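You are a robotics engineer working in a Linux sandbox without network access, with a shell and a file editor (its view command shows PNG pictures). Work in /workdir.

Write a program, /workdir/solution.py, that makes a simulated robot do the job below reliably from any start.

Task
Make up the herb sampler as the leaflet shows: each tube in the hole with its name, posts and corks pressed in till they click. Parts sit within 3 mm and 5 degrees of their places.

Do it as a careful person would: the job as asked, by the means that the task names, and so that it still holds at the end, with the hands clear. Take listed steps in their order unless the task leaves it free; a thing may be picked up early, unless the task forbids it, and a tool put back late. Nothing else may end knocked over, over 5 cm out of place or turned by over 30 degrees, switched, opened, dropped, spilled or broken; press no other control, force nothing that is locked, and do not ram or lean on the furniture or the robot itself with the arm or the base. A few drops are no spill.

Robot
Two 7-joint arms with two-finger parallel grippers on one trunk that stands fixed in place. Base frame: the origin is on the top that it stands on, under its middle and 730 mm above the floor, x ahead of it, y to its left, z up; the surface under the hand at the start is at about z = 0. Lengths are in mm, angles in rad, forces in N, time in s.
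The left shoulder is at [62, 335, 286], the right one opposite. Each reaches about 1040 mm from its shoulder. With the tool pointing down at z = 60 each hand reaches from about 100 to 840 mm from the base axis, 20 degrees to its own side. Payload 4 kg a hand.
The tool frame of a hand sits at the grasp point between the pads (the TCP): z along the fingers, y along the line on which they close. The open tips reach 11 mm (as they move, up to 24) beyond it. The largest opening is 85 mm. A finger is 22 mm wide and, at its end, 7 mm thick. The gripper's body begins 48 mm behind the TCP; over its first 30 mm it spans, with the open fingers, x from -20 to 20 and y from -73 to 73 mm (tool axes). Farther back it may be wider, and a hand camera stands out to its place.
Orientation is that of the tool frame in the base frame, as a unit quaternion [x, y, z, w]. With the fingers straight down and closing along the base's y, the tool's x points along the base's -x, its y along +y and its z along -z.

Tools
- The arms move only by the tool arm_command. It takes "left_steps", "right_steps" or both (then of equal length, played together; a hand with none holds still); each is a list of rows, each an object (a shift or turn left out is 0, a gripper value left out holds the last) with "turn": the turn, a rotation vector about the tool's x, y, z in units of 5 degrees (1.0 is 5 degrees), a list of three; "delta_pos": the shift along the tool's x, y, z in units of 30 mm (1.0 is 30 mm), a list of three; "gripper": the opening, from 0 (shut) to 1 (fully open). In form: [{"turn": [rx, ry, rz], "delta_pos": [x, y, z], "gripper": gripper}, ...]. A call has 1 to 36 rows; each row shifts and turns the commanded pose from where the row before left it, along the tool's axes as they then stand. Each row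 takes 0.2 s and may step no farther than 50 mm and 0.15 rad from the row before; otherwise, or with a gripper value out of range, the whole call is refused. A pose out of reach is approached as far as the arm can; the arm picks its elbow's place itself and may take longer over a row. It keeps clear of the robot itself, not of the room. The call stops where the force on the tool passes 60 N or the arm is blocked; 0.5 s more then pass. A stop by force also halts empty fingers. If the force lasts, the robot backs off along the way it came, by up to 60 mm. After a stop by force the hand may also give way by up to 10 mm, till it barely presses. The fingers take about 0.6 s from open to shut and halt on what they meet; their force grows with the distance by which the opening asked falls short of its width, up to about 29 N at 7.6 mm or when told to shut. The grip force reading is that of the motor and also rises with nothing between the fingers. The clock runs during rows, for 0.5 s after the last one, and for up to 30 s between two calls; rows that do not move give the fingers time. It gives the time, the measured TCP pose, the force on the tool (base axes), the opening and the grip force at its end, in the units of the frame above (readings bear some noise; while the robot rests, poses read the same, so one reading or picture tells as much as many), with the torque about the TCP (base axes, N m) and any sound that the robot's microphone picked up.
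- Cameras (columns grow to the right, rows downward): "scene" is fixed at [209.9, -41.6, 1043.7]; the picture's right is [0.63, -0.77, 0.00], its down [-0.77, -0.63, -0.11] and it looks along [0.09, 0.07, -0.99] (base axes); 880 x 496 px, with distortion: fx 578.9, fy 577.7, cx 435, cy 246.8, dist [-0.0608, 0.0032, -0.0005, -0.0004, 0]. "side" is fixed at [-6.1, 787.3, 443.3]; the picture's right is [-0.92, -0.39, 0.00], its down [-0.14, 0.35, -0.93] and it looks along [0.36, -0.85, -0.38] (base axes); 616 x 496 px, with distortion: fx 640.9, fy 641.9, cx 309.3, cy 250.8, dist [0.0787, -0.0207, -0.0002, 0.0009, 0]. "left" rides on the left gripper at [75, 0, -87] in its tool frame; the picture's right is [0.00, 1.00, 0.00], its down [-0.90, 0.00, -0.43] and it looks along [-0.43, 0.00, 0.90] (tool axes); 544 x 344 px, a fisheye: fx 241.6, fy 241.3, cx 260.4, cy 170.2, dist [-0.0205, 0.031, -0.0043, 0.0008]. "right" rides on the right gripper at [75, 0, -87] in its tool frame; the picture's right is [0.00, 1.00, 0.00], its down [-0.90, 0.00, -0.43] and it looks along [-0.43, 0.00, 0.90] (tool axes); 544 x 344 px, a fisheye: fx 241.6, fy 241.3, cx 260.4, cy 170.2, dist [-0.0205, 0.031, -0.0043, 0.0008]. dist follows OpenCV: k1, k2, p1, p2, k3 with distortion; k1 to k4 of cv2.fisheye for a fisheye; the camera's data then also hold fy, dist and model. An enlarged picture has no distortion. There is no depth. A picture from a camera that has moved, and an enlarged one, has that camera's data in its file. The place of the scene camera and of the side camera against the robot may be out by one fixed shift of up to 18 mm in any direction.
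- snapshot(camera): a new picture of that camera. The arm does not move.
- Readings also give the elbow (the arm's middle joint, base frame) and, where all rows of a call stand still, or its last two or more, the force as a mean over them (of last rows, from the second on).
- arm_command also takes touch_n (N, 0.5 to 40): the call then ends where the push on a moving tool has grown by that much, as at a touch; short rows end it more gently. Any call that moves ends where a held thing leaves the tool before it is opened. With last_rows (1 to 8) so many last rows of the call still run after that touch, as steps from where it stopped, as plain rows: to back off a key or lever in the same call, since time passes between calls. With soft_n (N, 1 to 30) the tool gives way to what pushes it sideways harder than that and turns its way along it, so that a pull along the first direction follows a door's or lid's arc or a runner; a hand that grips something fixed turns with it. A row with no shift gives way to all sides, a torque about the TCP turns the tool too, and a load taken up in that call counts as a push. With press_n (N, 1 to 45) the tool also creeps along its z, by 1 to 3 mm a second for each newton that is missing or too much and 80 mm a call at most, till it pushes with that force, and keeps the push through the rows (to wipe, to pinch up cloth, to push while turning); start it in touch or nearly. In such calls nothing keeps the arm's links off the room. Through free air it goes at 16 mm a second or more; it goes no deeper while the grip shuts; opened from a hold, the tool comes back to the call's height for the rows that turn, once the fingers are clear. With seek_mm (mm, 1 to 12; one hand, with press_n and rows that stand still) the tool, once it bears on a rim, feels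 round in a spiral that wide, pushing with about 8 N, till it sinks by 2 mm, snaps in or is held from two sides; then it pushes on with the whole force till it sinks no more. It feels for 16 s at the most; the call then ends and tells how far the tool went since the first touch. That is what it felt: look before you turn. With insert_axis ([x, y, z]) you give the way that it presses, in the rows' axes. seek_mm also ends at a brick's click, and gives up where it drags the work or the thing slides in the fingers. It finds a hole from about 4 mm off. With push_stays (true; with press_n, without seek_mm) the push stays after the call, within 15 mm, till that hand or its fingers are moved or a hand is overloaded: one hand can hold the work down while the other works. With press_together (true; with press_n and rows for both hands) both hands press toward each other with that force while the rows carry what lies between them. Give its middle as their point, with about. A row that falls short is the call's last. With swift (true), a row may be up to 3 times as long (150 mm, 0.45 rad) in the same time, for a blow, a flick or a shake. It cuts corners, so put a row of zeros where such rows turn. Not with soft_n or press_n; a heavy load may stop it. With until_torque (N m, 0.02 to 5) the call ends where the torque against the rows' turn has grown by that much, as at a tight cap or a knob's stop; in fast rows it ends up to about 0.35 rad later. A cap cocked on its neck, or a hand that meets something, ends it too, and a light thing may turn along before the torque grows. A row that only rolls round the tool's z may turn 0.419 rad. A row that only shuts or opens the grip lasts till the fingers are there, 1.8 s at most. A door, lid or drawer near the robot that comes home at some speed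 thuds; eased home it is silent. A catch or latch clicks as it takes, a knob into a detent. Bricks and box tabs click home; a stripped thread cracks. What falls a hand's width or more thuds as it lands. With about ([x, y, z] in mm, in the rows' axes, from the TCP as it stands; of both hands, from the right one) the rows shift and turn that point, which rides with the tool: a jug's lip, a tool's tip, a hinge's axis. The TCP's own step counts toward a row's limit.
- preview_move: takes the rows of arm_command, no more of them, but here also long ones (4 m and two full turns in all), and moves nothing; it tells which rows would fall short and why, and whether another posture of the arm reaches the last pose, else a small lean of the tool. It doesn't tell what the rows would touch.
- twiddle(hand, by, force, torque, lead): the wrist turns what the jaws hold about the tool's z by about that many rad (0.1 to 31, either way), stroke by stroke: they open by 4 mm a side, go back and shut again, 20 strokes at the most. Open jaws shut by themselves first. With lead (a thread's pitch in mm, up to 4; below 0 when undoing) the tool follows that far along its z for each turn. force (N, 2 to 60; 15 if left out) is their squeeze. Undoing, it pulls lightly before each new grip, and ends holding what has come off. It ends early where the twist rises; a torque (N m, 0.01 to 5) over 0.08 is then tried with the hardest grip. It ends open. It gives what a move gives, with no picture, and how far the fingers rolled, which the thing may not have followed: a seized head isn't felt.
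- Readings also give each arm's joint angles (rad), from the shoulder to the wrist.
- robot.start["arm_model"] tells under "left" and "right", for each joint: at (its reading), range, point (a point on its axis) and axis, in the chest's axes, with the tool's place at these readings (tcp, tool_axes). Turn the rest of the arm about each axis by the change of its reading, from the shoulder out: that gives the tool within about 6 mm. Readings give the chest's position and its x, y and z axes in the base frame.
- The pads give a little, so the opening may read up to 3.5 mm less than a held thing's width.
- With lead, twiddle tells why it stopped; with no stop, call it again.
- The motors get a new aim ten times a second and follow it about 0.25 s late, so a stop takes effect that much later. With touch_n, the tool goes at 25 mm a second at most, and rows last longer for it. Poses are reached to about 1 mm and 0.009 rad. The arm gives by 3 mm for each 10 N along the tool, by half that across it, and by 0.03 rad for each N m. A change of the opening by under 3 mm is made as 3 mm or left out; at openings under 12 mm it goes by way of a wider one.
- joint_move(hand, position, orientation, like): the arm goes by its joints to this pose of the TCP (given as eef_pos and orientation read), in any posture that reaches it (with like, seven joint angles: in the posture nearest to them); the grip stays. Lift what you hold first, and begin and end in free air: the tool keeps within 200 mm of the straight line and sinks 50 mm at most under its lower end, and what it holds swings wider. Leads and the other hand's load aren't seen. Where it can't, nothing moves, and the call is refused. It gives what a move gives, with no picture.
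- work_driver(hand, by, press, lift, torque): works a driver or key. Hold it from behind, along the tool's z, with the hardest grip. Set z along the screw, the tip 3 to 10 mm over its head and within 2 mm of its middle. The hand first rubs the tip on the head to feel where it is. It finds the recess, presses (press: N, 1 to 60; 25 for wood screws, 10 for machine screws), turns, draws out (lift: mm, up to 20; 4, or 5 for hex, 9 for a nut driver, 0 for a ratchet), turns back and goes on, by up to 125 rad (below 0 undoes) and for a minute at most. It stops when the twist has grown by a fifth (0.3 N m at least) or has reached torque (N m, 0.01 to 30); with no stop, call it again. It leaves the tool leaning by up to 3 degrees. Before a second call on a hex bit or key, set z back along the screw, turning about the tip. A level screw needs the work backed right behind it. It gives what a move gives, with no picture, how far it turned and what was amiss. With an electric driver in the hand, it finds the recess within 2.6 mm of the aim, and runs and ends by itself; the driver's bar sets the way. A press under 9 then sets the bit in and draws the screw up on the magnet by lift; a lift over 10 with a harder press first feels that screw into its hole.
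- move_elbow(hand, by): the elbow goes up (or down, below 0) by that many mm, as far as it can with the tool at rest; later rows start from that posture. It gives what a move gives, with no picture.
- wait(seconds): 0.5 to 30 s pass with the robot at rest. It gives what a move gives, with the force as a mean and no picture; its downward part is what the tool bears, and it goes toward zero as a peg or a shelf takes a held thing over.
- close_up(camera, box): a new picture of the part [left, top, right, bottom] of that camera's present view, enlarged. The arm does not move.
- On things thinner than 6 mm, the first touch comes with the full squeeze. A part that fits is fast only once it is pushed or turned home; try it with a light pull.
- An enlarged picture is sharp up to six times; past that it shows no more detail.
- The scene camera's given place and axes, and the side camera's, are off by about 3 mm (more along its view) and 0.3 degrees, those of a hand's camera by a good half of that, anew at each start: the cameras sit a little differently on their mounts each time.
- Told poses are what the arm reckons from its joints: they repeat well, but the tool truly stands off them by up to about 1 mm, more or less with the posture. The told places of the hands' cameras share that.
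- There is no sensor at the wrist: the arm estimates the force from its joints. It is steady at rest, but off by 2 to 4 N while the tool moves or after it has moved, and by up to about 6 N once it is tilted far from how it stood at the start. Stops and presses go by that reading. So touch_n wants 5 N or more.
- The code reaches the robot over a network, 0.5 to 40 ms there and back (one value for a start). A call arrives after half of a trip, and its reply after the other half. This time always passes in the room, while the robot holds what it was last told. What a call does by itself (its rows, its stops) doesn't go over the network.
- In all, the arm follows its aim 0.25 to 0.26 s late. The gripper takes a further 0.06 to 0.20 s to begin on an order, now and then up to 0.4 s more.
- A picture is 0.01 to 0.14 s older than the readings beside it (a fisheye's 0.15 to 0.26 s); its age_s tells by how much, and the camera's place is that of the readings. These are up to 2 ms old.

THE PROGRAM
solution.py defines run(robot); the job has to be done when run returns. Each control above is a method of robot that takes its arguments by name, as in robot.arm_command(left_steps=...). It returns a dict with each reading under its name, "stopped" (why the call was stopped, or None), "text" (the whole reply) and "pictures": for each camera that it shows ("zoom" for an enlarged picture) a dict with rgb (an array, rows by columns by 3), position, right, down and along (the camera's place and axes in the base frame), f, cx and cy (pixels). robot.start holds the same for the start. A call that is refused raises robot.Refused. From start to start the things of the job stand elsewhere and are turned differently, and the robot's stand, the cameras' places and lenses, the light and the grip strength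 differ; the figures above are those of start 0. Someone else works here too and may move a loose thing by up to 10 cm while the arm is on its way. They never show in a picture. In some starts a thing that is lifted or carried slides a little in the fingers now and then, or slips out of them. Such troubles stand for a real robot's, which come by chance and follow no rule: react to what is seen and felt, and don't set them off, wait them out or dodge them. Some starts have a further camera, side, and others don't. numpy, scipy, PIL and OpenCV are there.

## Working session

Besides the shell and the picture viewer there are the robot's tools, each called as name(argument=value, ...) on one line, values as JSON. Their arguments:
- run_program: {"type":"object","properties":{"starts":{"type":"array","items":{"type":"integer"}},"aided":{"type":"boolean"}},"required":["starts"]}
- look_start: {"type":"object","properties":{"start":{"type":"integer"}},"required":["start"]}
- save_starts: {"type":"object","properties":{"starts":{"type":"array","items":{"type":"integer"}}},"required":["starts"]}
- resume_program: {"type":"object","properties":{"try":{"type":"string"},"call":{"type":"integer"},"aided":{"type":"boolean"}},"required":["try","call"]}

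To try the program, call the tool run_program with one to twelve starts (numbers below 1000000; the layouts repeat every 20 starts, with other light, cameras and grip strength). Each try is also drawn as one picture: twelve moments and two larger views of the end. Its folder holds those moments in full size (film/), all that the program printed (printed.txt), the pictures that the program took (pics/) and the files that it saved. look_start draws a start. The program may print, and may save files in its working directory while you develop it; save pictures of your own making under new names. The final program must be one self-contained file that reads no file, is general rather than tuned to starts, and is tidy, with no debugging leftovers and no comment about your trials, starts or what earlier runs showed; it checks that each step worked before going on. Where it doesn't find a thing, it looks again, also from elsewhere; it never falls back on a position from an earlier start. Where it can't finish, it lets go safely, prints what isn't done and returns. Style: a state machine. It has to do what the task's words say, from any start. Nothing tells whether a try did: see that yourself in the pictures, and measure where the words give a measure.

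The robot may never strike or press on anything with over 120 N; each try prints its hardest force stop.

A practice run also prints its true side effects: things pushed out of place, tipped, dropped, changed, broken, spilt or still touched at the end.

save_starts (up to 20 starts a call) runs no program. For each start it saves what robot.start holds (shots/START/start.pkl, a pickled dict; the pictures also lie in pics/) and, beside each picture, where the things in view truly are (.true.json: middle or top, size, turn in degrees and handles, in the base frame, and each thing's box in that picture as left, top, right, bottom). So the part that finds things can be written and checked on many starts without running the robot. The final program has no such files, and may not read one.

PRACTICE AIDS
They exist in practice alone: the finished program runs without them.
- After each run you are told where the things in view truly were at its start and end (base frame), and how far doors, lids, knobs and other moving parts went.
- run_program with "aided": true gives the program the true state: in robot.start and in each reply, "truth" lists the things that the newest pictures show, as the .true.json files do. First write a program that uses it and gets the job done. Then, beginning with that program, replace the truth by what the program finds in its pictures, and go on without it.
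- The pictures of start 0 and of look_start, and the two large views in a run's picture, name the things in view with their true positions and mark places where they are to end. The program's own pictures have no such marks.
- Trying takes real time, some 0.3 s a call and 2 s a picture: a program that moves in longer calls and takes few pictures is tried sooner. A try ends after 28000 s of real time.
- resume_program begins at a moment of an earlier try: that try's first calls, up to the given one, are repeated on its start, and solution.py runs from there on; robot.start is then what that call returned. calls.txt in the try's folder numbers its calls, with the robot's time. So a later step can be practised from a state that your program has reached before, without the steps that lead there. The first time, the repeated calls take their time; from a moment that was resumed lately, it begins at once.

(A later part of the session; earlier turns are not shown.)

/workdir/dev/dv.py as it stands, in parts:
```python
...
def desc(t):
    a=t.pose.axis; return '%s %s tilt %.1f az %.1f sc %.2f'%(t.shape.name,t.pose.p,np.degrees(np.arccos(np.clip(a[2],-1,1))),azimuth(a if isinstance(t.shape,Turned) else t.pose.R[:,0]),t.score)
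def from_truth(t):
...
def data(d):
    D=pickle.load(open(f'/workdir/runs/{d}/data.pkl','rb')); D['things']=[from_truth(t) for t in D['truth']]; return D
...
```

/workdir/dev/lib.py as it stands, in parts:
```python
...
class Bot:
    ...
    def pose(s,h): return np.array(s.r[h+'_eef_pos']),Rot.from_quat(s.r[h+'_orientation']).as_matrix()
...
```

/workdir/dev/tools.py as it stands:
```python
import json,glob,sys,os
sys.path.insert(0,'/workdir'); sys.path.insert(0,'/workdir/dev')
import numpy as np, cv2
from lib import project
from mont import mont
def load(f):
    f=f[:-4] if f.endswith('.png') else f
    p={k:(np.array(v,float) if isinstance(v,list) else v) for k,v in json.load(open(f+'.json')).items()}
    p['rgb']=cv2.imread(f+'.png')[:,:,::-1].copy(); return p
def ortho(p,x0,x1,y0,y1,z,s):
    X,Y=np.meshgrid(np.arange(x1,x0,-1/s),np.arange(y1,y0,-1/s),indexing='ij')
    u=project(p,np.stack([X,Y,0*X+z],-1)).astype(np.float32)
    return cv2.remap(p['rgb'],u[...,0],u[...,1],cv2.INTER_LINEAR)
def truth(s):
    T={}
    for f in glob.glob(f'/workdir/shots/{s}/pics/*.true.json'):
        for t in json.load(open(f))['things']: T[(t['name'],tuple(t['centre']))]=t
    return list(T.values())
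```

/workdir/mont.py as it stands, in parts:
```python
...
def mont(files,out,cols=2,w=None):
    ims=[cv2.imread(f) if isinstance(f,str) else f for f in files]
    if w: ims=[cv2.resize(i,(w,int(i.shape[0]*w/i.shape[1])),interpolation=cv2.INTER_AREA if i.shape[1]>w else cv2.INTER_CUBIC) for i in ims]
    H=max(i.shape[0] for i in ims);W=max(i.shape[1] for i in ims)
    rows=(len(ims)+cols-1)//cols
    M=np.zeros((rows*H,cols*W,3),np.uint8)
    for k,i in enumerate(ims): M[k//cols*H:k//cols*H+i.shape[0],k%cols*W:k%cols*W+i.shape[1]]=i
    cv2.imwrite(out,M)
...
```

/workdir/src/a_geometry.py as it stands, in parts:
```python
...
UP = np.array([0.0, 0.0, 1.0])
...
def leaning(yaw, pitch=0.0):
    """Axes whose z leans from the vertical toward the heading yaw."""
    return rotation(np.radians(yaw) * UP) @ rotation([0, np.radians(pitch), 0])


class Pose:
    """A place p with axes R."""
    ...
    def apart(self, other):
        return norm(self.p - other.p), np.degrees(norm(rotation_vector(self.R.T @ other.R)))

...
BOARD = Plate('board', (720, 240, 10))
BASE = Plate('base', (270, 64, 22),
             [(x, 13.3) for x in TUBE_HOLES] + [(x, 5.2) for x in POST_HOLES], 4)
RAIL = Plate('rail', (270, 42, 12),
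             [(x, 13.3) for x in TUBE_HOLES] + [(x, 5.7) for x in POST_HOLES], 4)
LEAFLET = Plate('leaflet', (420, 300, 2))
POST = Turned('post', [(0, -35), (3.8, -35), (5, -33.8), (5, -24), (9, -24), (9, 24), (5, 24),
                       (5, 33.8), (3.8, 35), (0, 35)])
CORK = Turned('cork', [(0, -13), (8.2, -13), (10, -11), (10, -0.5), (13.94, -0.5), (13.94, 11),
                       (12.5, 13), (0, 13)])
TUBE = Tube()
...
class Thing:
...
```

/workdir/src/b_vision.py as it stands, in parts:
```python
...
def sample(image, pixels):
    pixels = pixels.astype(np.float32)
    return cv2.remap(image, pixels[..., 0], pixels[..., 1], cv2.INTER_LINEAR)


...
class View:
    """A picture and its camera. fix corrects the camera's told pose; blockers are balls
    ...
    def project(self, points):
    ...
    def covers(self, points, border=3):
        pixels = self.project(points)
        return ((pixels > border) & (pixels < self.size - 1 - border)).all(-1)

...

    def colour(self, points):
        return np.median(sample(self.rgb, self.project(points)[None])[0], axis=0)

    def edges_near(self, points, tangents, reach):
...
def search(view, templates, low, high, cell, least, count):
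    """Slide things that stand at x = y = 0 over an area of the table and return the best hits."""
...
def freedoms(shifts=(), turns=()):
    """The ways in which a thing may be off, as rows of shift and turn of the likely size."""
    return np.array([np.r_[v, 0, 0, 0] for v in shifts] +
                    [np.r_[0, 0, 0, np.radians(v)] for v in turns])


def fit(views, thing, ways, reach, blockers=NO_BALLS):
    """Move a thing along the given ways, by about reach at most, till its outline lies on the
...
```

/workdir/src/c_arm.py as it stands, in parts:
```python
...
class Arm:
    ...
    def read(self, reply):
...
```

run_program(starts=[20,22,23,26,28,29,30,33,35,38], aided=true)

```text
start 20: the program ran to its end; ended at 7 s after 21 calls; force stops 0; side effects: none; picture: runs/017_start20/film.png
truly, at the start (base frame, mm): rack rail middle [408.0, 72.0, 16.0], turned -101.0 degrees; mint tube middle [330.0, 240.0, 68.0], turned -120.0 degrees; camomile tube middle [260.0, 360.0, 68.0], turned -105.0 degrees; hibiscus tube middle [330.0, 300.0, 68.0], turned -90.0 degrees; lavender tube middle [260.0, 300.0, 68.0], turned -75.0 degrees; marigold tube middle [260.0, 240.0, 68.0], turned -60.0 degrees; rack post middle [371.0, -151.0, 19.0], turned -162.0 degrees; rack post middle [250.0, -142.0, 19.0], turned 113.0 degrees; cork stopper middle [404.0, -318.0, 23.0], turned -164.0 degrees; cork stopper middle [354.0, -204.0, 23.0], turned 152.0 degrees; cork stopper middle [374.0, -267.0, 23.0], turned -65.0 degrees; cork stopper middle [326.0, -136.0, 23.0], turned -109.0 degrees; cork stopper middle [519.0, -254.0, 14.0], turned 124.0 degrees; herb sampler leaflet middle [588.0, 105.0, 133.0], turned -96.0 degrees; sampler board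 middle [330.0, 40.0, 19.0], turned -90.0 degrees; rack base middle [270.0, 40.0, 21.0], turned -90.0 degrees
truly, at the end (base frame, mm): rack rail middle [408.0, 72.0, 16.0], turned -101.0 degrees; mint tube middle [330.0, 240.0, 68.0], turned -120.0 degrees; camomile tube middle [260.0, 360.0, 68.0], turned -105.0 degrees; hibiscus tube middle [330.0, 300.0, 68.0], turned -90.0 degrees; lavender tube middle [260.0, 300.0, 68.0], turned -75.0 degrees; marigold tube middle [260.0, 240.0, 68.0], turned -60.0 degrees; rack post middle [371.0, -151.0, 19.0], turned -162.0 degrees; rack post middle [250.0, -142.0, 19.0], turned 113.0 degrees; cork stopper middle [404.0, -318.0, 23.0], turned -164.0 degrees; cork stopper middle [354.0, -204.0, 23.0], turned 152.0 degrees; cork stopper middle [374.0, -267.0, 23.0], turned -65.0 degrees; cork stopper middle [326.0, -136.0, 23.0], turned -109.0 degrees; cork stopper middle [519.0, -254.0, 14.0], turned 124.0 degrees

start 22: the program ran to its end; ended at 7 s after 19 calls; force stops 0; side effects: none; picture: runs/017_start22/film.png
truly, at the start (base frame, mm): rack rail middle [390.0, 40.0, 16.0], turned -90.0 degrees; mint tube middle [330.0, 240.0, 68.0], turned -120.0 degrees; camomile tube middle [260.0, 360.0, 68.0], turned -105.0 degrees; hibiscus tube middle [330.0, 300.0, 68.0], turned -90.0 degrees; lavender tube middle [260.0, 300.0, 68.0], turned -75.0 degrees; marigold tube middle [260.0, 240.0, 68.0], turned -60.0 degrees; rack post middle [448.0, 1.0, 19.0], turned -144.0 degrees; rack post middle [329.0, -256.0, 19.0], turned 90.0 degrees; cork stopper middle [379.0, -277.0, 23.0], turned 83.0 degrees; cork stopper middle [249.0, -148.0, 23.0], turned -149.0 degrees; cork stopper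 middle [507.0, -260.0, 13.0], turned 101.0 degrees; cork stopper middle [333.0, -24.0, 23.0], turned -85.0 degrees; cork stopper middle [348.0, -373.0, 13.0], turned -89.0 degrees; herb sampler leaflet middle [622.0, 66.0, 133.0], turned -88.0 degrees; sampler board middle [330.0, 40.0, 19.0], turned -90.0 degrees; rack base middle [270.0, 40.0, 21.0], turned -90.0 degrees
truly, at the end (base frame, mm): rack rail middle [390.0, 40.0, 16.0], turned -90.0 degrees; mint tube middle [330.0, 240.0, 68.0], turned -120.0 degrees; camomile tube middle [260.0, 360.0, 68.0], turned -105.0 degrees; hibiscus tube middle [330.0, 300.0, 68.0], turned -90.0 degrees; lavender tube middle [260.0, 300.0, 68.0], turned -75.0 degrees; marigold tube middle [260.0, 240.0, 68.0], turned -60.0 degrees; rack post middle [448.0, 1.0, 19.0], turned -144.0 degrees; rack post middle [329.0, -256.0, 19.0], turned 90.0 degrees; cork stopper middle [379.0, -277.0, 23.0], turned 83.0 degrees; cork stopper middle [249.0, -148.0, 23.0], turned -149.0 degrees; cork stopper middle [507.0, -260.0, 13.0], turned 101.0 degrees; cork stopper middle [333.0, -24.0, 23.0], turned -85.0 degrees; cork stopper middle [348.0, -373.0, 13.0], turned -89.0 degrees

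start 23: the program ran to its end; ended at 6 s after 19 calls; force stops 0; side effects: none; picture: runs/017_start23/film.png
truly, at the start (base frame, mm): rack rail middle [434.0, 176.0, 16.0], turned -93.0 degrees; mint tube middle [330.0, 290.0, 68.0], turned -120.0 degrees; camomile tube middle [260.0, 410.0, 68.0], turned -105.0 degrees; hibiscus tube middle [330.0, 350.0, 68.0], turned -90.0 degrees; lavender tube middle [260.0, 350.0, 68.0], turned -75.0 degrees; marigold tube middle [260.0, 290.0, 68.0], turned -60.0 degrees; rack post middle [347.0, -64.0, 19.0], turned -127.0 degrees; rack post middle [396.0, -227.0, 19.0], turned -173.0 degrees; cork stopper middle [271.0, -76.0, 23.0], turned 16.0 degrees; cork stopper middle [322.0, -203.0, 23.0], turned -142.0 degrees; cork stopper middle [373.0, -136.0, 23.0], turned 45.0 degrees; cork stopper middle [468.0, 5.0, 14.0], turned 88.0 degrees; cork stopper middle [439.0, -250.0, 23.0], turned 73.0 degrees; herb sampler leaflet middle [608.0, 164.0, 133.0], turned -84.0 degrees; sampler board middle [330.0, 90.0, 19.0], turned -90.0 degrees; rack base middle [270.0, 90.0, 21.0], turned -90.0 degrees
truly, at the end (base frame, mm): rack rail middle [434.0, 176.0, 16.0], turned -93.0 degrees; mint tube middle [330.0, 290.0, 68.0], turned -120.0 degrees; camomile tube middle [260.0, 410.0, 68.0], turned -105.0 degrees; hibiscus tube middle [330.0, 350.0, 68.0], turned -90.0 degrees; lavender tube middle [260.0, 350.0, 68.0], turned -75.0 degrees; marigold tube middle [260.0, 290.0, 68.0], turned -60.0 degrees; rack post middle [347.0, -64.0, 19.0], turned -127.0 degrees; rack post middle [396.0, -227.0, 19.0], turned -173.0 degrees; cork stopper middle [271.0, -76.0, 23.0], turned 16.0 degrees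; cork stopper middle [322.0, -203.0, 23.0], turned -142.0 degrees; cork stopper middle [373.0, -136.0, 23.0], turned 45.0 degrees; cork stopper middle [468.0, 5.0, 14.0], turned 88.0 degrees; cork stopper middle [439.0, -250.0, 23.0], turned 73.0 degrees; herb sampler leaflet middle [608.0, 164.0, 133.0], turned -84.0 degrees

start 26: the program ran to its end; ended at 8 s after 20 calls; force stops 0; side effects: none; picture: runs/017_start26/film.png
truly, at the start (base frame, mm): rack rail middle [417.0, 187.0, 16.0], turned 80.0 degrees; mint tube middle [330.0, 240.0, 68.0], turned -120.0 degrees; camomile tube middle [260.0, 360.0, 68.0], turned -105.0 degrees; hibiscus tube middle [330.0, 300.0, 68.0], turned -90.0 degrees; lavender tube middle [260.0, 300.0, 68.0], turned -75.0 degrees; marigold tube middle [260.0, 240.0, 68.0], turned -60.0 degrees; rack post middle [393.0, -98.0, 19.0], turned -125.0 degrees; rack post middle [272.0, -126.0, 19.0], turned -133.0 degrees; cork stopper middle [408.0, -266.0, 23.0], turned -8.0 degrees; cork stopper middle [393.0, -331.0, 13.0], turned -160.0 degrees; cork stopper middle [286.0, -266.0, 23.0], turned 100.0 degrees; cork stopper middle [436.0, -22.0, 23.0], turned -130.0 degrees; cork stopper middle [280.0, -381.0, 13.0], turned -177.0 degrees; herb sampler leaflet middle [587.0, -30.0, 133.0], turned -90.0 degrees; sampler board middle [330.0, 40.0, 19.0], turned -90.0 degrees; rack base middle [270.0, 40.0, 21.0], turned -90.0 degrees
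truly, at the end (base frame, mm): rack rail middle [417.0, 187.0, 16.0], turned 80.0 degrees; mint tube middle [330.0, 240.0, 68.0], turned -120.0 degrees; camomile tube middle [260.0, 360.0, 68.0], turned -105.0 degrees; hibiscus tube middle [330.0, 300.0, 68.0], turned -90.0 degrees; lavender tube middle [260.0, 300.0, 68.0], turned -75.0 degrees; marigold tube middle [260.0, 240.0, 68.0], turned -60.0 degrees; rack post middle [393.0, -98.0, 19.0], turned -125.0 degrees; rack post middle [272.0, -126.0, 19.0], turned -133.0 degrees; cork stopper middle [408.0, -266.0, 23.0], turned -8.0 degrees; cork stopper middle [393.0, -331.0, 13.0], turned -160.0 degrees; cork stopper middle [286.0, -266.0, 23.0], turned 100.0 degrees; cork stopper middle [436.0, -22.0, 23.0], turned -130.0 degrees; cork stopper middle [280.0, -381.0, 13.0], turned -177.0 degrees

start 28: the program ran to its end; ended at 7 s after 16 calls; force stops 0; side effects: none; picture: runs/017_start28/film.png
truly, at the start (base frame, mm): rack rail middle [340.0, 90.0, 16.0], turned -90.0 degrees; mint tube middle [280.0, 290.0, 68.0], turned -120.0 degrees; camomile tube middle [210.0, 410.0, 68.0], turned -105.0 degrees; hibiscus tube middle [280.0, 350.0, 68.0], turned -90.0 degrees; lavender tube middle [210.0, 350.0, 68.0], turned -75.0 degrees; marigold tube middle [210.0, 290.0, 68.0], turned -60.0 degrees; rack post middle [283.0, 30.0, 19.0], turned 153.0 degrees; rack post middle [259.0, -258.0, 19.0], turned -151.0 degrees; cork stopper middle [228.0, -133.0, 23.0], turned 85.0 degrees; cork stopper middle [376.0, -261.0, 23.0], turned -4.0 degrees; cork stopper middle [343.0, -138.0, 23.0], turned -162.0 degrees; cork stopper middle [461.0, -111.0, 13.0], turned 19.0 degrees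; cork stopper middle [310.0, -218.0, 23.0], turned 157.0 degrees; herb sampler leaflet middle [565.0, 19.0, 133.0], turned -86.0 degrees; sampler board middle [280.0, 90.0, 19.0], turned -90.0 degrees; rack base middle [220.0, 90.0, 21.0], turned -90.0 degrees
truly, at the end (base frame, mm): rack rail middle [340.0, 90.0, 16.0], turned -90.0 degrees; mint tube middle [280.0, 290.0, 68.0], turned -120.0 degrees; camomile tube middle [210.0, 410.0, 68.0], turned -105.0 degrees; hibiscus tube middle [280.0, 350.0, 68.0], turned -90.0 degrees; lavender tube middle [210.0, 350.0, 68.0], turned -75.0 degrees; marigold tube middle [210.0, 290.0, 68.0], turned -60.0 degrees; rack post middle [283.0, 30.0, 19.0], turned 153.0 degrees; rack post middle [259.0, -258.0, 19.0], turned -151.0 degrees; cork stopper middle [228.0, -133.0, 23.0], turned 85.0 degrees; cork stopper middle [376.0, -261.0, 23.0], turned -4.0 degrees; cork stopper middle [343.0, -138.0, 23.0], turned -162.0 degrees; cork stopper middle [461.0, -111.0, 13.0], turned 19.0 degrees; cork stopper middle [310.0, -218.0, 23.0], turned 157.0 degrees

start 29: the program ran to its end; ended at 11 s after 19 calls; force stops 0; side effects: none; picture: runs/017_start29/film.png
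truly, at the start (base frame, mm): rack rail middle [412.0, 112.0, 16.0], turned -95.0 degrees; mint tube middle [330.0, 140.0, 68.0], turned -120.0 degrees; camomile tube middle [260.0, 260.0, 68.0], turned -105.0 degrees; hibiscus tube middle [330.0, 200.0, 68.0], turned -90.0 degrees; lavender tube middle [260.0, 200.0, 68.0], turned -75.0 degrees; marigold tube middle [260.0, 140.0, 68.0], turned -60.0 degrees; rack post middle [424.0, -125.0, 19.0], turned 140.0 degrees; rack post middle [363.0, -380.0, 19.0], turned 164.0 degrees; cork stopper middle [347.0, -309.0, 23.0], turned -168.0 degrees; cork stopper middle [287.0, -332.0, 23.0], turned -54.0 degrees; cork stopper middle [424.0, -343.0, 23.0], turned 140.0 degrees; cork stopper middle [308.0, -238.0, 23.0], turned -168.0 degrees; cork stopper middle [335.0, -474.0, 13.0], turned -33.0 degrees; herb sampler leaflet middle [616.0, -82.0, 133.0], turned -93.0 degrees; rack base middle [270.0, -60.0, 21.0], turned -90.0 degrees; sampler board middle [330.0, -60.0, 19.0], turned -90.0 degrees
truly, at the end (base frame, mm): rack rail middle [412.0, 112.0, 16.0], turned -95.0 degrees; mint tube middle [330.0, 140.0, 68.0], turned -120.0 degrees; camomile tube middle [260.0, 260.0, 68.0], turned -105.0 degrees; hibiscus tube middle [330.0, 200.0, 68.0], turned -90.0 degrees; lavender tube middle [260.0, 200.0, 68.0], turned -75.0 degrees; marigold tube middle [260.0, 140.0, 68.0], turned -60.0 degrees; rack post middle [424.0, -125.0, 19.0], turned 140.0 degrees; rack post middle [363.0, -380.0, 19.0], turned 164.0 degrees; cork stopper middle [347.0, -309.0, 23.0], turned -168.0 degrees; cork stopper middle [287.0, -332.0, 23.0], turned -54.0 degrees; cork stopper middle [424.0, -343.0, 23.0], turned 140.0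 degrees; cork stopper middle [308.0, -238.0, 23.0], turned -168.0 degrees; cork stopper middle [335.0, -474.0, 13.0], turned -33.0 degrees

start 30: the program ran to its end; ended at 6 s after 18 calls; force stops 0; side effects: none; picture: runs/017_start30/film.png
truly, at the start (base frame, mm): rack rail middle [390.0, 40.0, 16.0], turned -90.0 degrees; mint tube middle [330.0, 240.0, 68.0], turned -120.0 degrees; camomile tube middle [260.0, 360.0, 68.0], turned -105.0 degrees; hibiscus tube middle [330.0, 300.0, 68.0], turned -90.0 degrees; lavender tube middle [260.0, 300.0, 68.0], turned -75.0 degrees; marigold tube middle [260.0, 240.0, 68.0], turned -60.0 degrees; rack post middle [339.0, 33.0, 19.0], turned -142.0 degrees; rack post middle [310.0, -237.0, 19.0], turned 131.0 degrees; cork stopper middle [310.0, -309.0, 23.0], turned -130.0 degrees; cork stopper middle [265.0, -149.0, 23.0], turned 118.0 degrees; cork stopper middle [255.0, -280.0, 23.0], turned -90.0 degrees; cork stopper middle [335.0, -157.0, 23.0], turned 38.0 degrees; cork stopper middle [402.0, -334.0, 13.0], turned -176.0 degrees; herb sampler leaflet middle [602.0, -9.0, 133.0], turned -89.0 degrees; sampler board middle [330.0, 40.0, 19.0], turned -90.0 degrees; rack base middle [270.0, 40.0, 21.0], turned -90.0 degrees
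truly, at the end (base frame, mm): rack rail middle [390.0, 40.0, 16.0], turned -90.0 degrees; mint tube middle [330.0, 240.0, 68.0], turned -120.0 degrees; camomile tube middle [260.0, 360.0, 68.0], turned -105.0 degrees; hibiscus tube middle [330.0, 300.0, 68.0], turned -90.0 degrees; lavender tube middle [260.0, 300.0, 68.0], turned -75.0 degrees; marigold tube middle [260.0, 240.0, 68.0], turned -60.0 degrees; rack post middle [339.0, 33.0, 19.0], turned -142.0 degrees; rack post middle [310.0, -237.0, 19.0], turned 131.0 degrees; cork stopper middle [310.0, -309.0, 23.0], turned -130.0 degrees; cork stopper middle [265.0, -149.0, 23.0], turned 118.0 degrees; cork stopper middle [255.0, -280.0, 23.0], turned -90.0 degrees; cork stopper middle [335.0, -157.0, 23.0], turned 38.0 degrees; cork stopper middle [402.0, -334.0, 13.0], turned -176.0 degrees

start 33: the program ran to its end; ended at 6 s after 19 calls; force stops 0; side effects: none; picture: runs/017_start33/film.png
truly, at the start (base frame, mm): rack rail middle [407.0, 188.0, 16.0], turned -98.0 degrees; mint tube middle [330.0, 290.0, 68.0], turned -120.0 degrees; camomile tube middle [260.0, 410.0, 68.0], turned -105.0 degrees; hibiscus tube middle [330.0, 350.0, 68.0], turned -90.0 degrees; lavender tube middle [260.0, 350.0, 68.0], turned -75.0 degrees; marigold tube middle [260.0, 290.0, 68.0], turned -60.0 degrees; rack post middle [386.0, -132.0, 19.0], turned -136.0 degrees; rack post middle [267.0, -323.0, 9.0], turned 89.0 degrees; cork stopper middle [325.0, -164.0, 23.0], turned 95.0 degrees; cork stopper middle [446.0, -221.0, 23.0], turned -40.0 degrees; cork stopper middle [336.0, -288.0, 14.0], turned 180.0 degrees; cork stopper middle [335.0, -50.0, 23.0], turned 2.0 degrees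; cork stopper middle [302.0, -116.0, 23.0], turned 168.0 degrees; herb sampler leaflet middle [576.0, 36.0, 133.0], turned -94.0 degrees; sampler board middle [330.0, 90.0, 19.0], turned -90.0 degrees; rack base middle [270.0, 90.0, 21.0], turned -90.0 degrees
truly, at the end (base frame, mm): rack rail middle [407.0, 188.0, 16.0], turned -98.0 degrees; mint tube middle [330.0, 290.0, 68.0], turned -120.0 degrees; camomile tube middle [260.0, 410.0, 68.0], turned -105.0 degrees; hibiscus tube middle [330.0, 350.0, 68.0], turned -90.0 degrees; lavender tube middle [260.0, 350.0, 68.0], turned -75.0 degrees; marigold tube middle [260.0, 290.0, 68.0], turned -60.0 degrees; rack post middle [386.0, -132.0, 19.0], turned -136.0 degrees; rack post middle [267.0, -323.0, 9.0], turned 89.0 degrees; cork stopper middle [325.0, -164.0, 23.0], turned 95.0 degrees; cork stopper middle [446.0, -221.0, 23.0], turned -40.0 degrees; cork stopper middle [336.0, -288.0, 14.0], turned 180.0 degrees; cork stopper middle [335.0, -50.0, 23.0], turned 2.0 degrees; cork stopper middle [302.0, -116.0, 23.0], turned 168.0 degrees

start 35: the program ran to its end; ended at 6 s after 20 calls; force stops 0; side effects: none; picture: runs/017_start35/film.png
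truly, at the start (base frame, mm): rack rail middle [448.0, 213.0, 16.0], turned 87.0 degrees; mint tube middle [330.0, 290.0, 68.0], turned -120.0 degrees; camomile tube middle [260.0, 410.0, 68.0], turned -105.0 degrees; hibiscus tube middle [330.0, 350.0, 68.0], turned -90.0 degrees; lavender tube middle [260.0, 350.0, 68.0], turned -75.0 degrees; marigold tube middle [260.0, 290.0, 68.0], turned -60.0 degrees; rack post middle [496.0, -86.0, 9.0], turned 162.0 degrees; rack post middle [357.0, -258.0, 19.0], turned 170.0 degrees; cork stopper middle [385.0, -144.0, 23.0], turned -3.0 degrees; cork stopper middle [405.0, -241.0, 23.0], turned -27.0 degrees; cork stopper middle [298.0, -103.0, 23.0], turned -37.0 degrees; cork stopper middle [344.0, -34.0, 23.0], turned 138.0 degrees; cork stopper middle [326.0, -208.0, 23.0], turned 21.0 degrees; sampler board middle [330.0, 90.0, 19.0], turned -90.0 degrees; herb sampler leaflet middle [615.0, 76.0, 133.0], turned -86.0 degrees; rack base middle [270.0, 90.0, 21.0], turned -90.0 degrees
truly, at the end (base frame, mm): rack rail middle [448.0, 213.0, 16.0], turned 87.0 degrees; mint tube middle [330.0, 290.0, 68.0], turned -120.0 degrees; camomile tube middle [260.0, 410.0, 68.0], turned -105.0 degrees; hibiscus tube middle [330.0, 350.0, 68.0], turned -90.0 degrees; lavender tube middle [260.0, 350.0, 68.0], turned -75.0 degrees; marigold tube middle [260.0, 290.0, 68.0], turned -60.0 degrees; rack post middle [496.0, -86.0, 9.0], turned 162.0 degrees; rack post middle [357.0, -258.0, 19.0], turned 170.0 degrees; cork stopper middle [385.0, -144.0, 23.0], turned -3.0 degrees; cork stopper middle [405.0, -241.0, 23.0], turned -27.0 degrees; cork stopper middle [298.0, -103.0, 23.0], turned -37.0 degrees; cork stopper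 middle [344.0, -34.0, 23.0], turned 138.0 degrees; cork stopper middle [326.0, -208.0, 23.0], turned 21.0 degrees

start 38: the program ran to its end; ended at 7 s after 17 calls; force stops 0; side effects: none; picture: runs/017_start38/film.png
truly, at the start (base frame, mm): rack rail middle [412.0, 258.0, 16.0], turned 97.0 degrees; mint tube middle [330.0, 290.0, 68.0], turned -120.0 degrees; camomile tube middle [260.0, 410.0, 68.0], turned -105.0 degrees; hibiscus tube middle [330.0, 350.0, 68.0], turned -90.0 degrees; lavender tube middle [260.0, 350.0, 68.0], turned -75.0 degrees; marigold tube middle [260.0, 290.0, 68.0], turned -60.0 degrees; rack post middle [366.0, -2.0, 19.0], turned 133.0 degrees; rack post middle [439.0, -253.0, 19.0], turned -156.0 degrees; cork stopper middle [399.0, -146.0, 23.0], turned -172.0 degrees; cork stopper middle [255.0, -170.0, 23.0], turned -90.0 degrees; cork stopper middle [288.0, -226.0, 23.0], turned 134.0 degrees; cork stopper middle [440.0, -85.0, 23.0], turned 40.0 degrees; cork stopper middle [302.0, -102.0, 23.0], turned -85.0 degrees; sampler board middle [330.0, 90.0, 19.0], turned -90.0 degrees; rack base middle [270.0, 90.0, 21.0], turned -90.0 degrees; herb sampler leaflet middle [629.0, 38.0, 133.0], turned -90.0 degrees
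truly, at the end (base frame, mm): rack rail middle [412.0, 258.0, 16.0], turned 97.0 degrees; mint tube middle [330.0, 290.0, 68.0], turned -120.0 degrees; camomile tube middle [260.0, 410.0, 68.0], turned -105.0 degrees; hibiscus tube middle [330.0, 350.0, 68.0], turned -90.0 degrees; lavender tube middle [260.0, 350.0, 68.0], turned -75.0 degrees; marigold tube middle [260.0, 290.0, 68.0], turned -60.0 degrees; rack post middle [366.0, -2.0, 19.0], turned 133.0 degrees; rack post middle [439.0, -253.0, 19.0], turned -156.0 degrees; cork stopper middle [399.0, -146.0, 23.0], turned -172.0 degrees; cork stopper middle [255.0, -170.0, 23.0], turned -90.0 degrees; cork stopper middle [288.0, -226.0, 23.0], turned 134.0 degrees; cork stopper middle [440.0, -85.0, 23.0], turned 40.0 degrees; cork stopper middle [302.0, -102.0, 23.0], turned -85.0 degrees
```

```bash
cd /workdir && cat > src/d_survey.py <<'E'


# ---------------------------------------------------------------- finding things

X, Y = np.eye(3)[:2]
WORK_AREA = np.array([[90.0, -620.0], [620.0, 560.0]])
OVERVIEW_PIXEL = 0.5
BOARD_TOP = 2 * BOARD.top


def resting(shape, pitch, yaws=(0,)):
    """A part at x = y = 0 as it rests on the board, in several headings."""
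    lean = np.radians(pitch)
    height = (shape.profile @ [abs(np.sin(lean)), -np.cos(lean)]).max()
    return [Thing(shape, Pose((BOARD_TOP + height) * UP, leaning(yaw, pitch))) for yaw in yaws]


def level(shape, height, yaws):
    return [Thing(shape, Pose(height * UP, leaning(yaw))) for yaw in yaws]


def overview(robot, lens):
    """Close-ups of the scene camera joined into one picture that looks straight down."""
    (low, high), eye = WORK_AREA, lens.pose.p
    size = ((high - low) / OVERVIEW_PIXEL).astype(int)
    whole = View({'rgb': np.zeros((size[1], size[0], 3), np.uint8), 'position': eye, 'right': X,
                  'down': -Y, 'along': -UP, 'f': eye[2] / OVERVIEW_PIXEL,
                  'cx': (eye[0] - low[0]) / OVERVIEW_PIXEL,
                  'cy': (high[1] - eye[1]) / OVERVIEW_PIXEL})
    corners = np.array(list(itertools.product(*WORK_AREA.T, [0])))
    grid = np.array(list(itertools.product(*np.linspace(low, high, 40).T, [0])))
    tile = lens.size / 4
    for cell in np.unique(lens.project(grid[lens.covers(grid)]) // tile, axis=0):
        box = np.clip([cell * tile - [4, 3], (cell + 1) * tile + [4, 3]], 0, lens.size)
        part = View(robot.close_up(camera='scene', box=box.astype(int).ravel().tolist())
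                    ['pictures']['zoom'])
        warp = cv2.getPerspectiveTransform(*(view.project(corners).astype(np.float32)
                                             for view in (part, whole)))
        cv2.warpPerspective(part.rgb, warp, tuple(size), whole.rgb,
                            borderMode=cv2.BORDER_TRANSPARENT)
    return whole.picture
E
cat >> dev/dv.py <<'E'
class FakeRobot:
    def __init__(s,D): s.D=D; s.start={}
    def snapshot(s,camera): return {'pictures':{'scene':s.D['scene']}}
    def close_up(s,camera,box):
        H,W=s.D['scene']['rgb'].shape[:2]
        k=(int((box[0]+box[2])/2//(W/4)),int((box[1]+box[3])/2//(H/4)))
        return {'pictures':{'zoom':s.D['tiles'].get(k) or next(iter(s.D['tiles'].values()))}}
def sdata(d):
    D=pickle.load(open(f'/workdir/runs/{d}/data.pkl','rb')); names=[t['name'] for t in D['truth']]
    D['truth']+= [t for t in D['truth0'] if t['name'] not in names]
    D['things']=[from_truth(t) for t in D['truth']]; return D
RUNS=sorted(os.path.basename(p) for p in glob.glob('/workdir/runs/017_*'))
E
cat > dev/t8.py <<'E'
from dv import *
ims=[]
for d in RUNS:
    D=sdata(d); t0=time.time(); p=overview(FakeRobot(D),View(D['scene'])); print(d,time.time()-t0,len(D['tiles']),D['scene']['position'])
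    ims.append(np.ascontiguousarray(np.rot90(p['rgb'][:,:,::-1])))
mont(ims,'/workdir/pics/a.png',2,960)
E
cd dev && python3 t8.py
```

```text
017_start20 0.26175999641418457 15 [  42.5   -8.9 1014.8]
017_start22 0.23818421363830566 13 [  87.4 -113.8 1026.8]
017_start23 0.24846410751342773 14 [  58.2  172.5 1015. ]
017_start26 0.3352067470550537 14 [   0.9   19.6 1006.2]
017_start28 0.220625638961792 10 [ 190.1  117.3 1033. ]
017_start29 0.3243529796600342 14 [  99.9 -117.3 1033.8]
017_start30 0.27152347564697266 13 [  -7.4 -210.7  978. ]
017_start33 0.2765159606933594 14 [  68.6   88.9 1020. ]
017_start35 0.21387457847595215 15 [-55.9  29.  961.1]
017_start38 0.20816326141357422 11 [-153.6  299.4 1316.9]
```

View /workdir/pics/a.png

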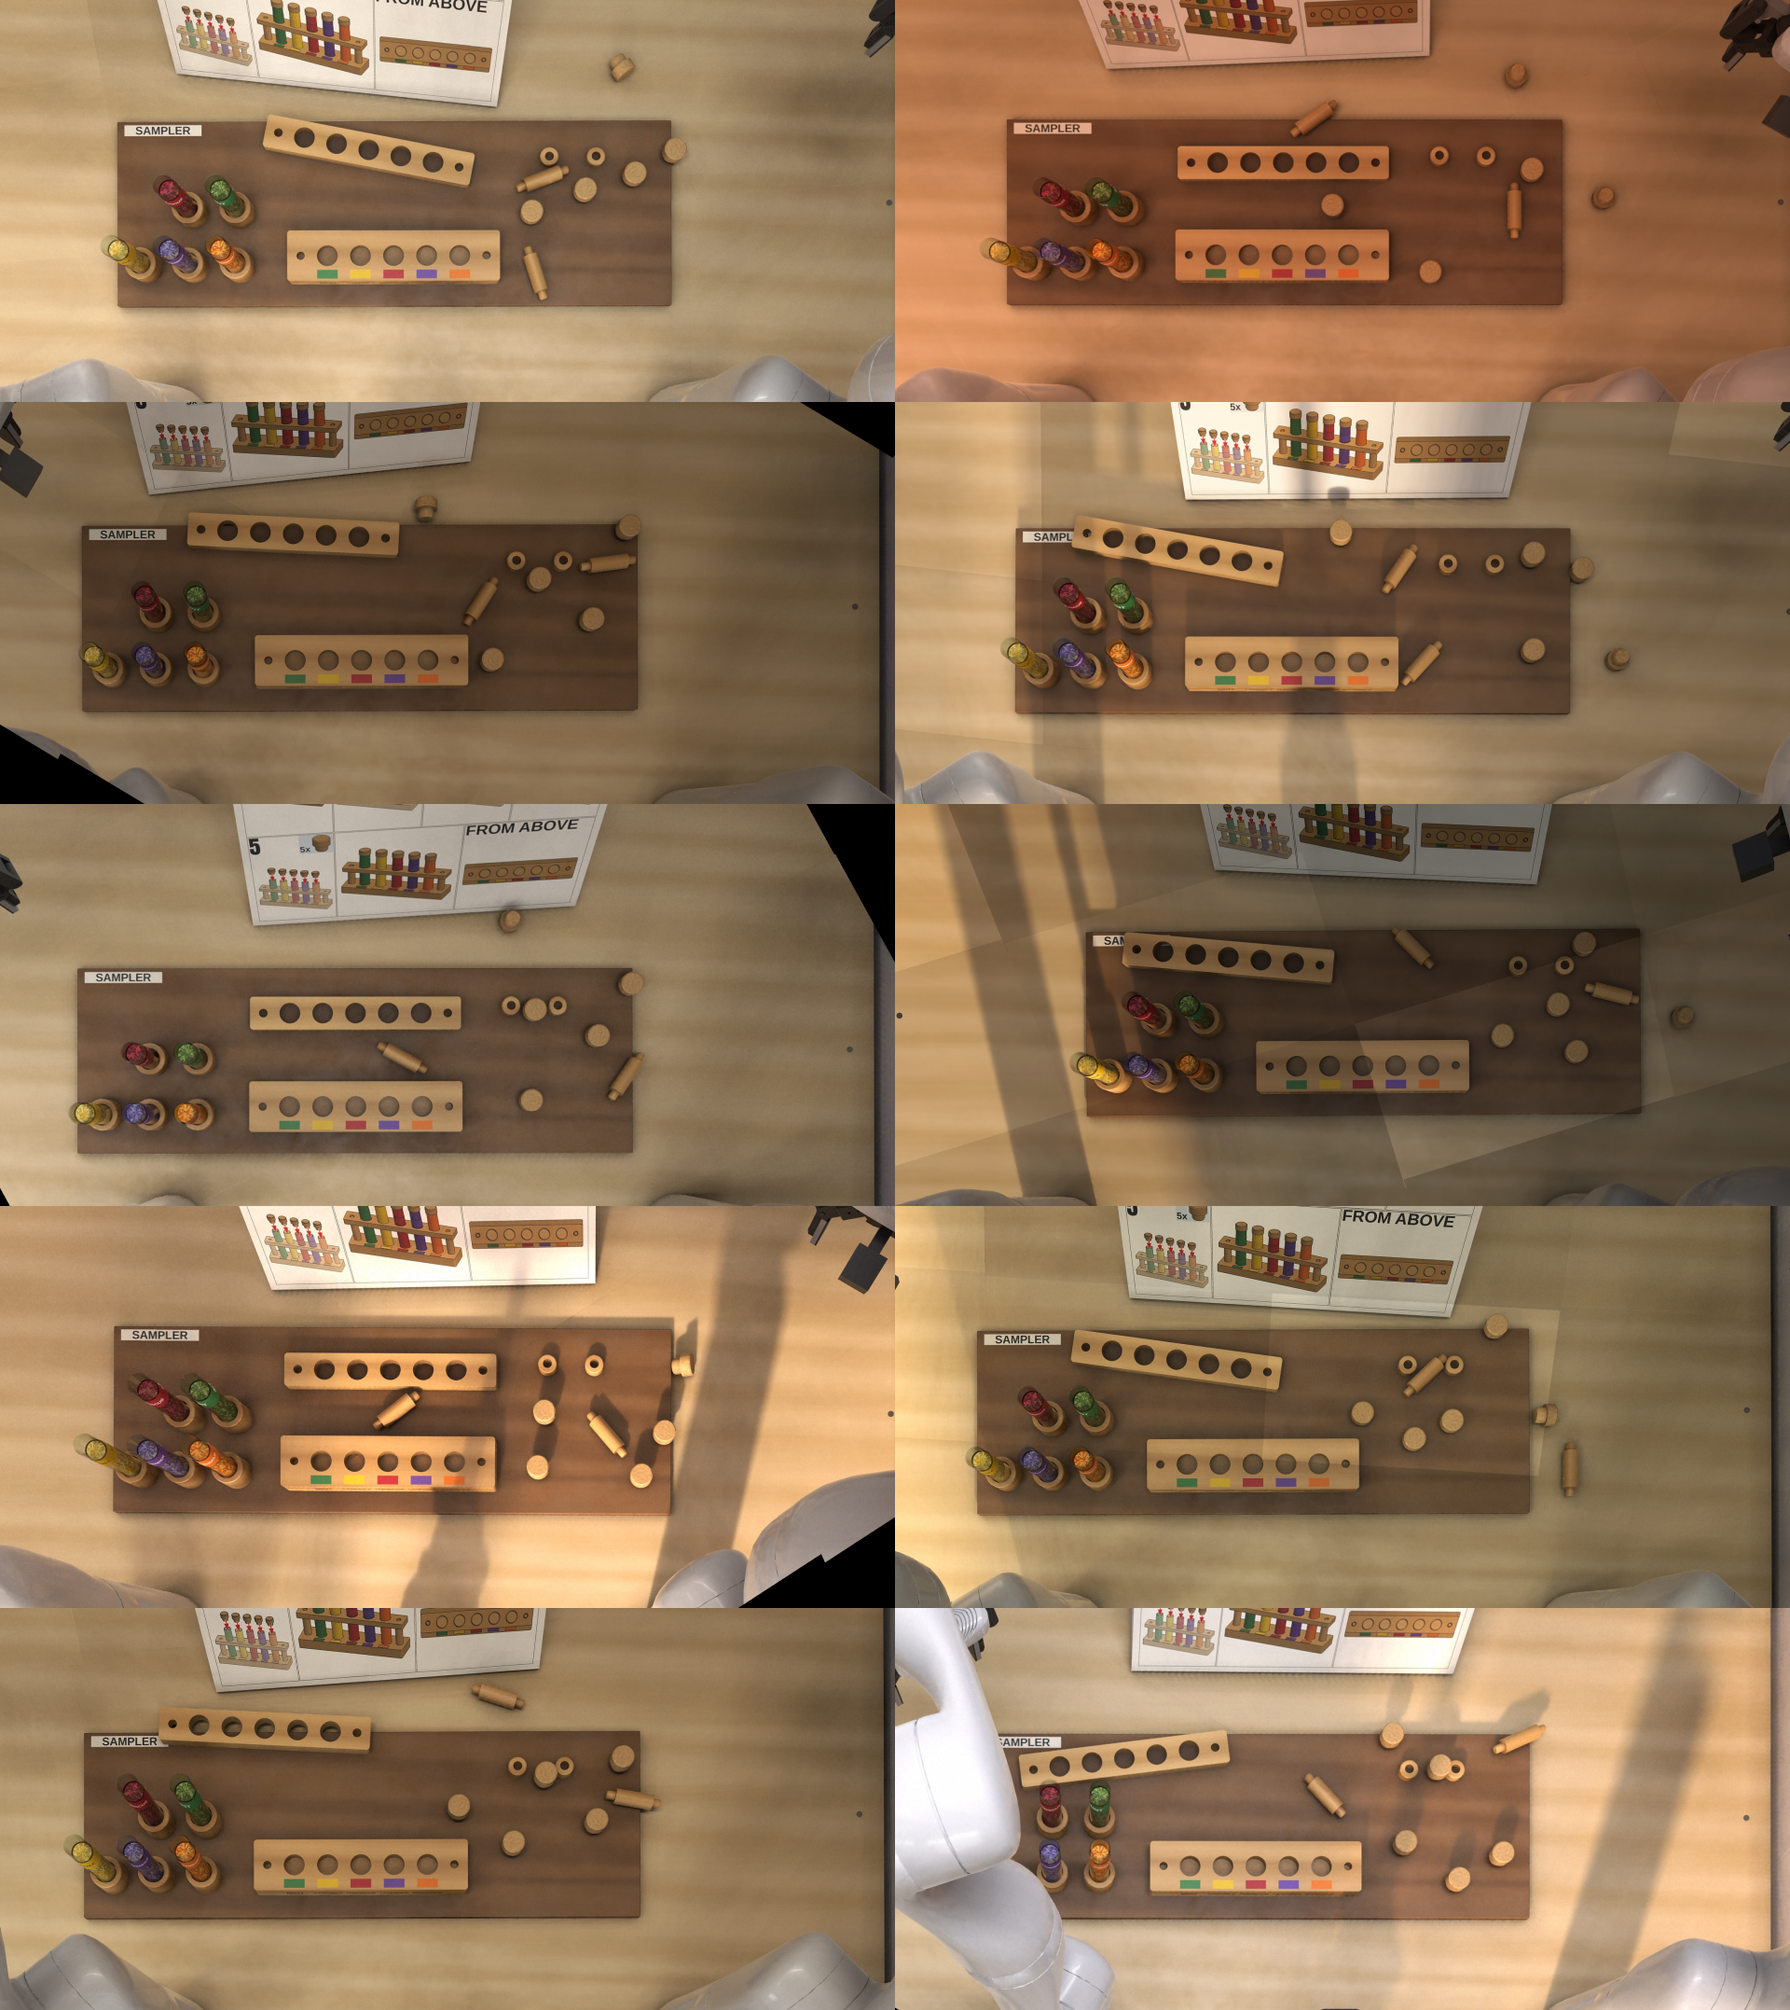

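```bash
cd /workdir && python3 - <<'E'
import re
s=open('src/d_survey.py').read()
s=s[:s.index('def overview')]
s+='''TEMPLATES = {
    POST: [resting(POST, 90, np.arange(0, 180, 7.5))],
    CORK: [resting(CORK, 0), resting(CORK, 180),
           resting(CORK, 90, range(0, 360, 15)) + resting(CORK, 68, range(0, 360, 15))],
    TUBE: [resting(TUBE, 0), resting(TUBE, 90, range(0, 360, 6))],
    RAIL: [level(RAIL, BOARD_TOP + RAIL.top, np.arange(0, 180, 2.5))]}


def overview(robot, lens):
    """Close-ups of the scene camera joined into one picture that looks straight down."""
    (low, high), eye = WORK_AREA, lens.pose.p
    size = ((high - low) / OVERVIEW_PIXEL).astype(int)
    whole = View({'rgb': np.zeros((size[1], size[0], 3), np.uint8), 'position': eye, 'right': X,
                  'down': -Y, 'along': -UP, 'f': eye[2] / OVERVIEW_PIXEL,
                  'cx': (eye[0] - low[0]) / OVERVIEW_PIXEL,
                  'cy': (high[1] - eye[1]) / OVERVIEW_PIXEL})
    corners = np.array(list(itertools.product(*WORK_AREA.T, [0])))
    grid = np.array(list(itertools.product(*np.linspace(low, high, 80).T, [0])))
    grid, tile = grid[lens.covers(grid)], lens.size / 4
    for cell in np.unique(lens.project(grid) // tile, axis=0):
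        box = np.clip([cell * tile - [4, 3], (cell + 1) * tile + [4, 3]], 0, lens.size)
        part = View(robot.close_up(camera='scene', box=box.astype(int).ravel().tolist())
                    ['pictures']['zoom'])
        shared = grid[part.covers(grid)]
        gain = np.median((lens.colours(shared) + 1) / (part.colours(shared) + 1))
        warp = cv2.getPerspectiveTransform(*(view.project(corners).astype(np.float32)
                                             for view in (part, whole)))
        cv2.warpPerspective(cv2.convertScaleAbs(part.rgb, alpha=gain), warp, tuple(size),
                            whole.rgb, borderMode=cv2.BORDER_TRANSPARENT)
    return whole.picture
'''
open('src/d_survey.py','w').write(s)
s=open('src/b_vision.py').read()
s=s.replace('''    def colour(self, points):
        return np.median(sample(self.rgb, self.project(points)[None])[0], axis=0)
''','''    def colours(self, points):
        return sample(self.rgb, self.project(points)[None])[0].astype(float)
''')
open('src/b_vision.py','w').write(s)
E
cat > dev/t9.py <<'E'
from dv import *
ims=[]
for d in RUNS:
    D=sdata(d); t0=time.time(); lens=View(D['scene']); p=overview(FakeRobot(D),lens); T={t.shape:t for t in D['things']}
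    b=search(lens,level(BOARD,5,range(60,121,2)),np.array([150,-250.]),np.array([500,250.]),4,.3,1)[0]; s0=b.score
    b=fit([lens],b,freedoms([8*X,8*Y,15*UP],[UP]),20); v=View(p); b=fit([v],b,freedoms([2*X,2*Y,5*UP],[.3*UP]),4)
    print(d,'board %.2f'%s0,desc(b),b.pose.p-T[BOARD].pose.p,'%.1f'%(time.time()-t0))
    fix=Pose(T[BOARD].pose.p-b.pose.p); v=View(p,fix); lens=View(D['scene'],fix)
    for shape,tp in ((BASE,level(BASE,21,np.arange(0,180,2.5))),(RAIL,TEMPLATES[RAIL][0])):
        t0=time.time(); H=search(v,tp,*WORK_AREA,2.5,.3,3); H=[(h.score,fit([v],h,freedoms([2*X,2*Y],[UP]),4)) for h in H]
        print('   ',shape.name,' | '.join('%.2f %.2f %s'%(s,h.score,(h.pose.p-T[shape].pose.p)[:2].round(1)) for s,h in H),'%.1f'%(time.time()-t0))
    t0=time.time(); tp=[Thing(LEAFLET,Pose(132*UP,leaning(y,-62)@leaning(90))) for y in range(-20,21,2)]
    H=search(lens,tp,np.array([450,-300.]),np.array([700,350.]),5,.2,3); H=[(h.score,fit([lens],h,freedoms([5*X,5*Y],[UP]),10)) for h in H]
    print('    leaflet',' | '.join('%.2f %.2f %s %.1f'%(s,h.score,(h.pose.p-T[LEAFLET].pose.p)[:2].round(1),h.pose.apart(T[LEAFLET].pose)[1]) for s,h in H),'%.1f'%(time.time()-t0))
    ims.append(np.ascontiguousarray(np.rot90(p['rgb'][:,:,::-1])))
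mont([ims[i] for i in (3,5,7,9)],'/workdir/pics/a.png',2,800)
E
cd dev && python3 t9.py
```

```text
017_start20 board 0.86 board [334.11  39.41   9.61] tilt 0.0 az 90.2 sc 0.86 [ 4.11 -0.59  4.61] 1.6
    base 0.79 0.93 [0.1 0.1] | 0.60 0.69 [  0.2 -42. ] | 0.59 0.68 [-0.  42.2] 5.1
    rail 0.71 0.94 [0.2 0.5] | 0.57 0.71 [ -7.7 -40.8] | 0.57 0.71 [ 8.1 41.8] 3.7
    leaflet 0.54 0.91 [3.8 1.2] 0.1 | 0.51 0.38 [ -71.5 -406.4] 6.4 | 0.47 0.49 [-36.1   6.5] 6.1 1.3
017_start22 board 0.91 board [336.13  43.67  12.64] tilt 0.0 az 90.0 sc 0.83 [6.13 3.67 7.64] 1.5
    base 0.85 0.94 [-0.1 -0.2] | 0.64 0.68 [-0.1 41.9] | 0.64 0.68 [ -0.1 -42.3] 3.5
    rail 0.82 0.90 [ 0.1 -0. ] | 0.63 0.66 [  0.1 -42. ] | 0.62 0.66 [ 0.1 42. ] 2.9
    leaflet 0.78 0.74 [3.6 1. ] 0.4 | 0.57 0.41 [-107.   -39.3] 2.2 | 0.57 0.44 [42.   0.3] 2.5 0.9
017_start23 board 0.83 board [330.68  87.23  12.73] tilt 0.0 az 90.2 sc 0.76 [ 0.68 -2.77  7.73] 1.3
    base 0.79 0.95 [-0.1 -0.2] | 0.62 0.69 [  0.  -42.2] | 0.60 0.69 [-0.2 41.8] 3.9
    rail 0.78 0.94 [0.  0.3] | 0.60 0.71 [ -1.9 -41.7] | 0.59 0.70 [ 2.  42.3] 3.4
    leaflet 0.66 0.75 [4.7 1.3] 0.1 | 0.47 0.34 [ -93.4 -118. ] 7.6 | 0.47 0.41 [ -3.7 162.1] 0.0 1.0
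017_start26 board 0.87 board [326.46  35.43  10.91] tilt 0.0 az 90.0 sc 0.81 [-3.54 -4.57  5.91] 1.0
    base 0.79 0.91 [0.2 1. ] | 0.59 0.67 [ 0.2 43.1] | 0.59 0.66 [  0.1 -41. ] 3.3
    rail 0.76 0.87 [0.2 0.7] | 0.57 0.66 [ 7.6 42. ] | 0.55 0.66 [ -7.2 -40.6] 3.3
    leaflet 0.62 0.79 [4. 1.] 0.5 | 0.57 0.48 [-34.5  -4.3] 0.1 | 0.47 0.31 [-34.4  72.2] 0.1 0.9
017_start28 board 0.91 board [279.62  92.5   12.46] tilt 0.0 az 90.1 sc 0.86 [-0.38  2.5   7.46] 0.9
    base 0.79 0.95 [ 0.1 -0.4] | 0.59 0.70 [ 0.1 41.6] | 0.57 0.69 [  0.1 -42.5] 4.4
    rail 0.81 0.88 [ 0.1 -0.2] | 0.62 0.65 [ 0.1 41.8] | 0.61 0.65 [  0.2 -42.2] 2.8
    leaflet 0.91 0.70 [ 4.6 -0.3] 0.5 | 0.56 0.35 [  17.2 -112.2] 1.5 | 0.56 0.32 [ 13.2 -67.9] 1.3 1.4
017_start29 board 0.90 board [327.8  -58.3   11.09] tilt 0.0 az 90.4 sc 0.82 [-2.2   1.7   6.09] 1.9
    base 0.75 0.95 [ 0.3 -0.4] | 0.57 0.49 [138.2 170.4] | 0.56 0.68 [ 0.  41.7] 4.0
    rail 0.77 0.92 [-0.7  0.7] | 0.63 0.71 [ 2.9 42.5] | 0.59 0.70 [ -4.4 -41.2] 2.8
    leaflet 0.58 0.75 [8.3 1.1] 2.0 | 0.48 0.36 [-80.9 167.5] 3.8 | 0.47 0.41 [-64.4  13. ] 3.4 1.0
017_start30 board 0.88 board [330.51  38.35  14.13] tilt 0.0 az 89.7 sc 0.82 [ 0.51 -1.65  9.13] 1.1
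    base 0.75 0.89 [ 0.2 -0.3] | 0.59 0.67 [ 0.4 41.7] | 0.58 0.47 [116.   -3.6] 2.9
    rail 0.76 0.86 [ 0.2 -0.8] | 0.58 0.65 [ 0.4 41.2] | 0.57 0.63 [  0.  -42.9] 2.0
    leaflet 0.67 0.50 [-36.4 -13.5] 1.8 | 0.67 0.74 [ 3.1 -1.2] 0.1 | 0.51 0.36 [ -37.2 -124. ] 1.2 0.8
017_start33 board 0.90 board [332.41  87.86   6.56] tilt 0.0 az 90.2 sc 0.82 [ 2.41 -2.14  1.56] 1.0
    base 0.81 0.94 [0.1 0.4] | 0.61 0.68 [  0.2 -41.7] | 0.61 0.68 [-0.1 42.5] 3.7
    rail 0.78 0.94 [-0.2  0.8] | 0.63 0.71 [ 5.5 42.4] | 0.59 0.71 [ -5.8 -40.8] 2.6
    leaflet 0.55 0.91 [4.4 0.8] 0.5 | 0.52 0.37 [-73.9 214.1] 6.0 | 0.47 0.33 [-68.9 272.1] 4.0 0.8
017_start35 board 0.85 board [327.41  81.67  12.51] tilt 0.0 az 90.2 sc 0.79 [-2.59 -8.33  7.51] 1.1
    base 0.80 0.94 [0.1 0.5] | 0.60 0.69 [ 0.  42.6] | 0.60 0.68 [  0.3 -41.5] 3.0
    rail 0.73 0.93 [-0.2  0.9] | 0.58 0.69 [ 1.8 42.9] | 0.58 0.70 [ -2.2 -41. ] 2.7
    leaflet 0.53 0.91 [4.7 2.1] 0.3 | 0.47 0.30 [-142.  -131.5] 1.2 | 0.46 0.25 [-141.3 -205.9] 1.5 1.0
017_start38 board 0.75 board [321.04  95.53  22.79] tilt 0.0 az 89.9 sc 0.60 [-8.96  5.53 17.79] 0.9
    base 0.74 0.80 [ 1.9 -2.9] | 0.58 0.63 [ 2.  38.9] | 0.56 0.62 [  1.9 -44.7] 5.0
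    rail 0.72 0.78 [ 0.9 -4.4] | 0.57 0.62 [-4.2 37.1] | 0.56 0.63 [  6.  -45.9] 2.9
    leaflet 0.80 0.81 [ 6.3 -3.4] 0.0 | 0.57 0.38 [56.7 -5.9] 2.3 | 0.57 0.32 [-115.3  191.1] 4.4 0.5
```

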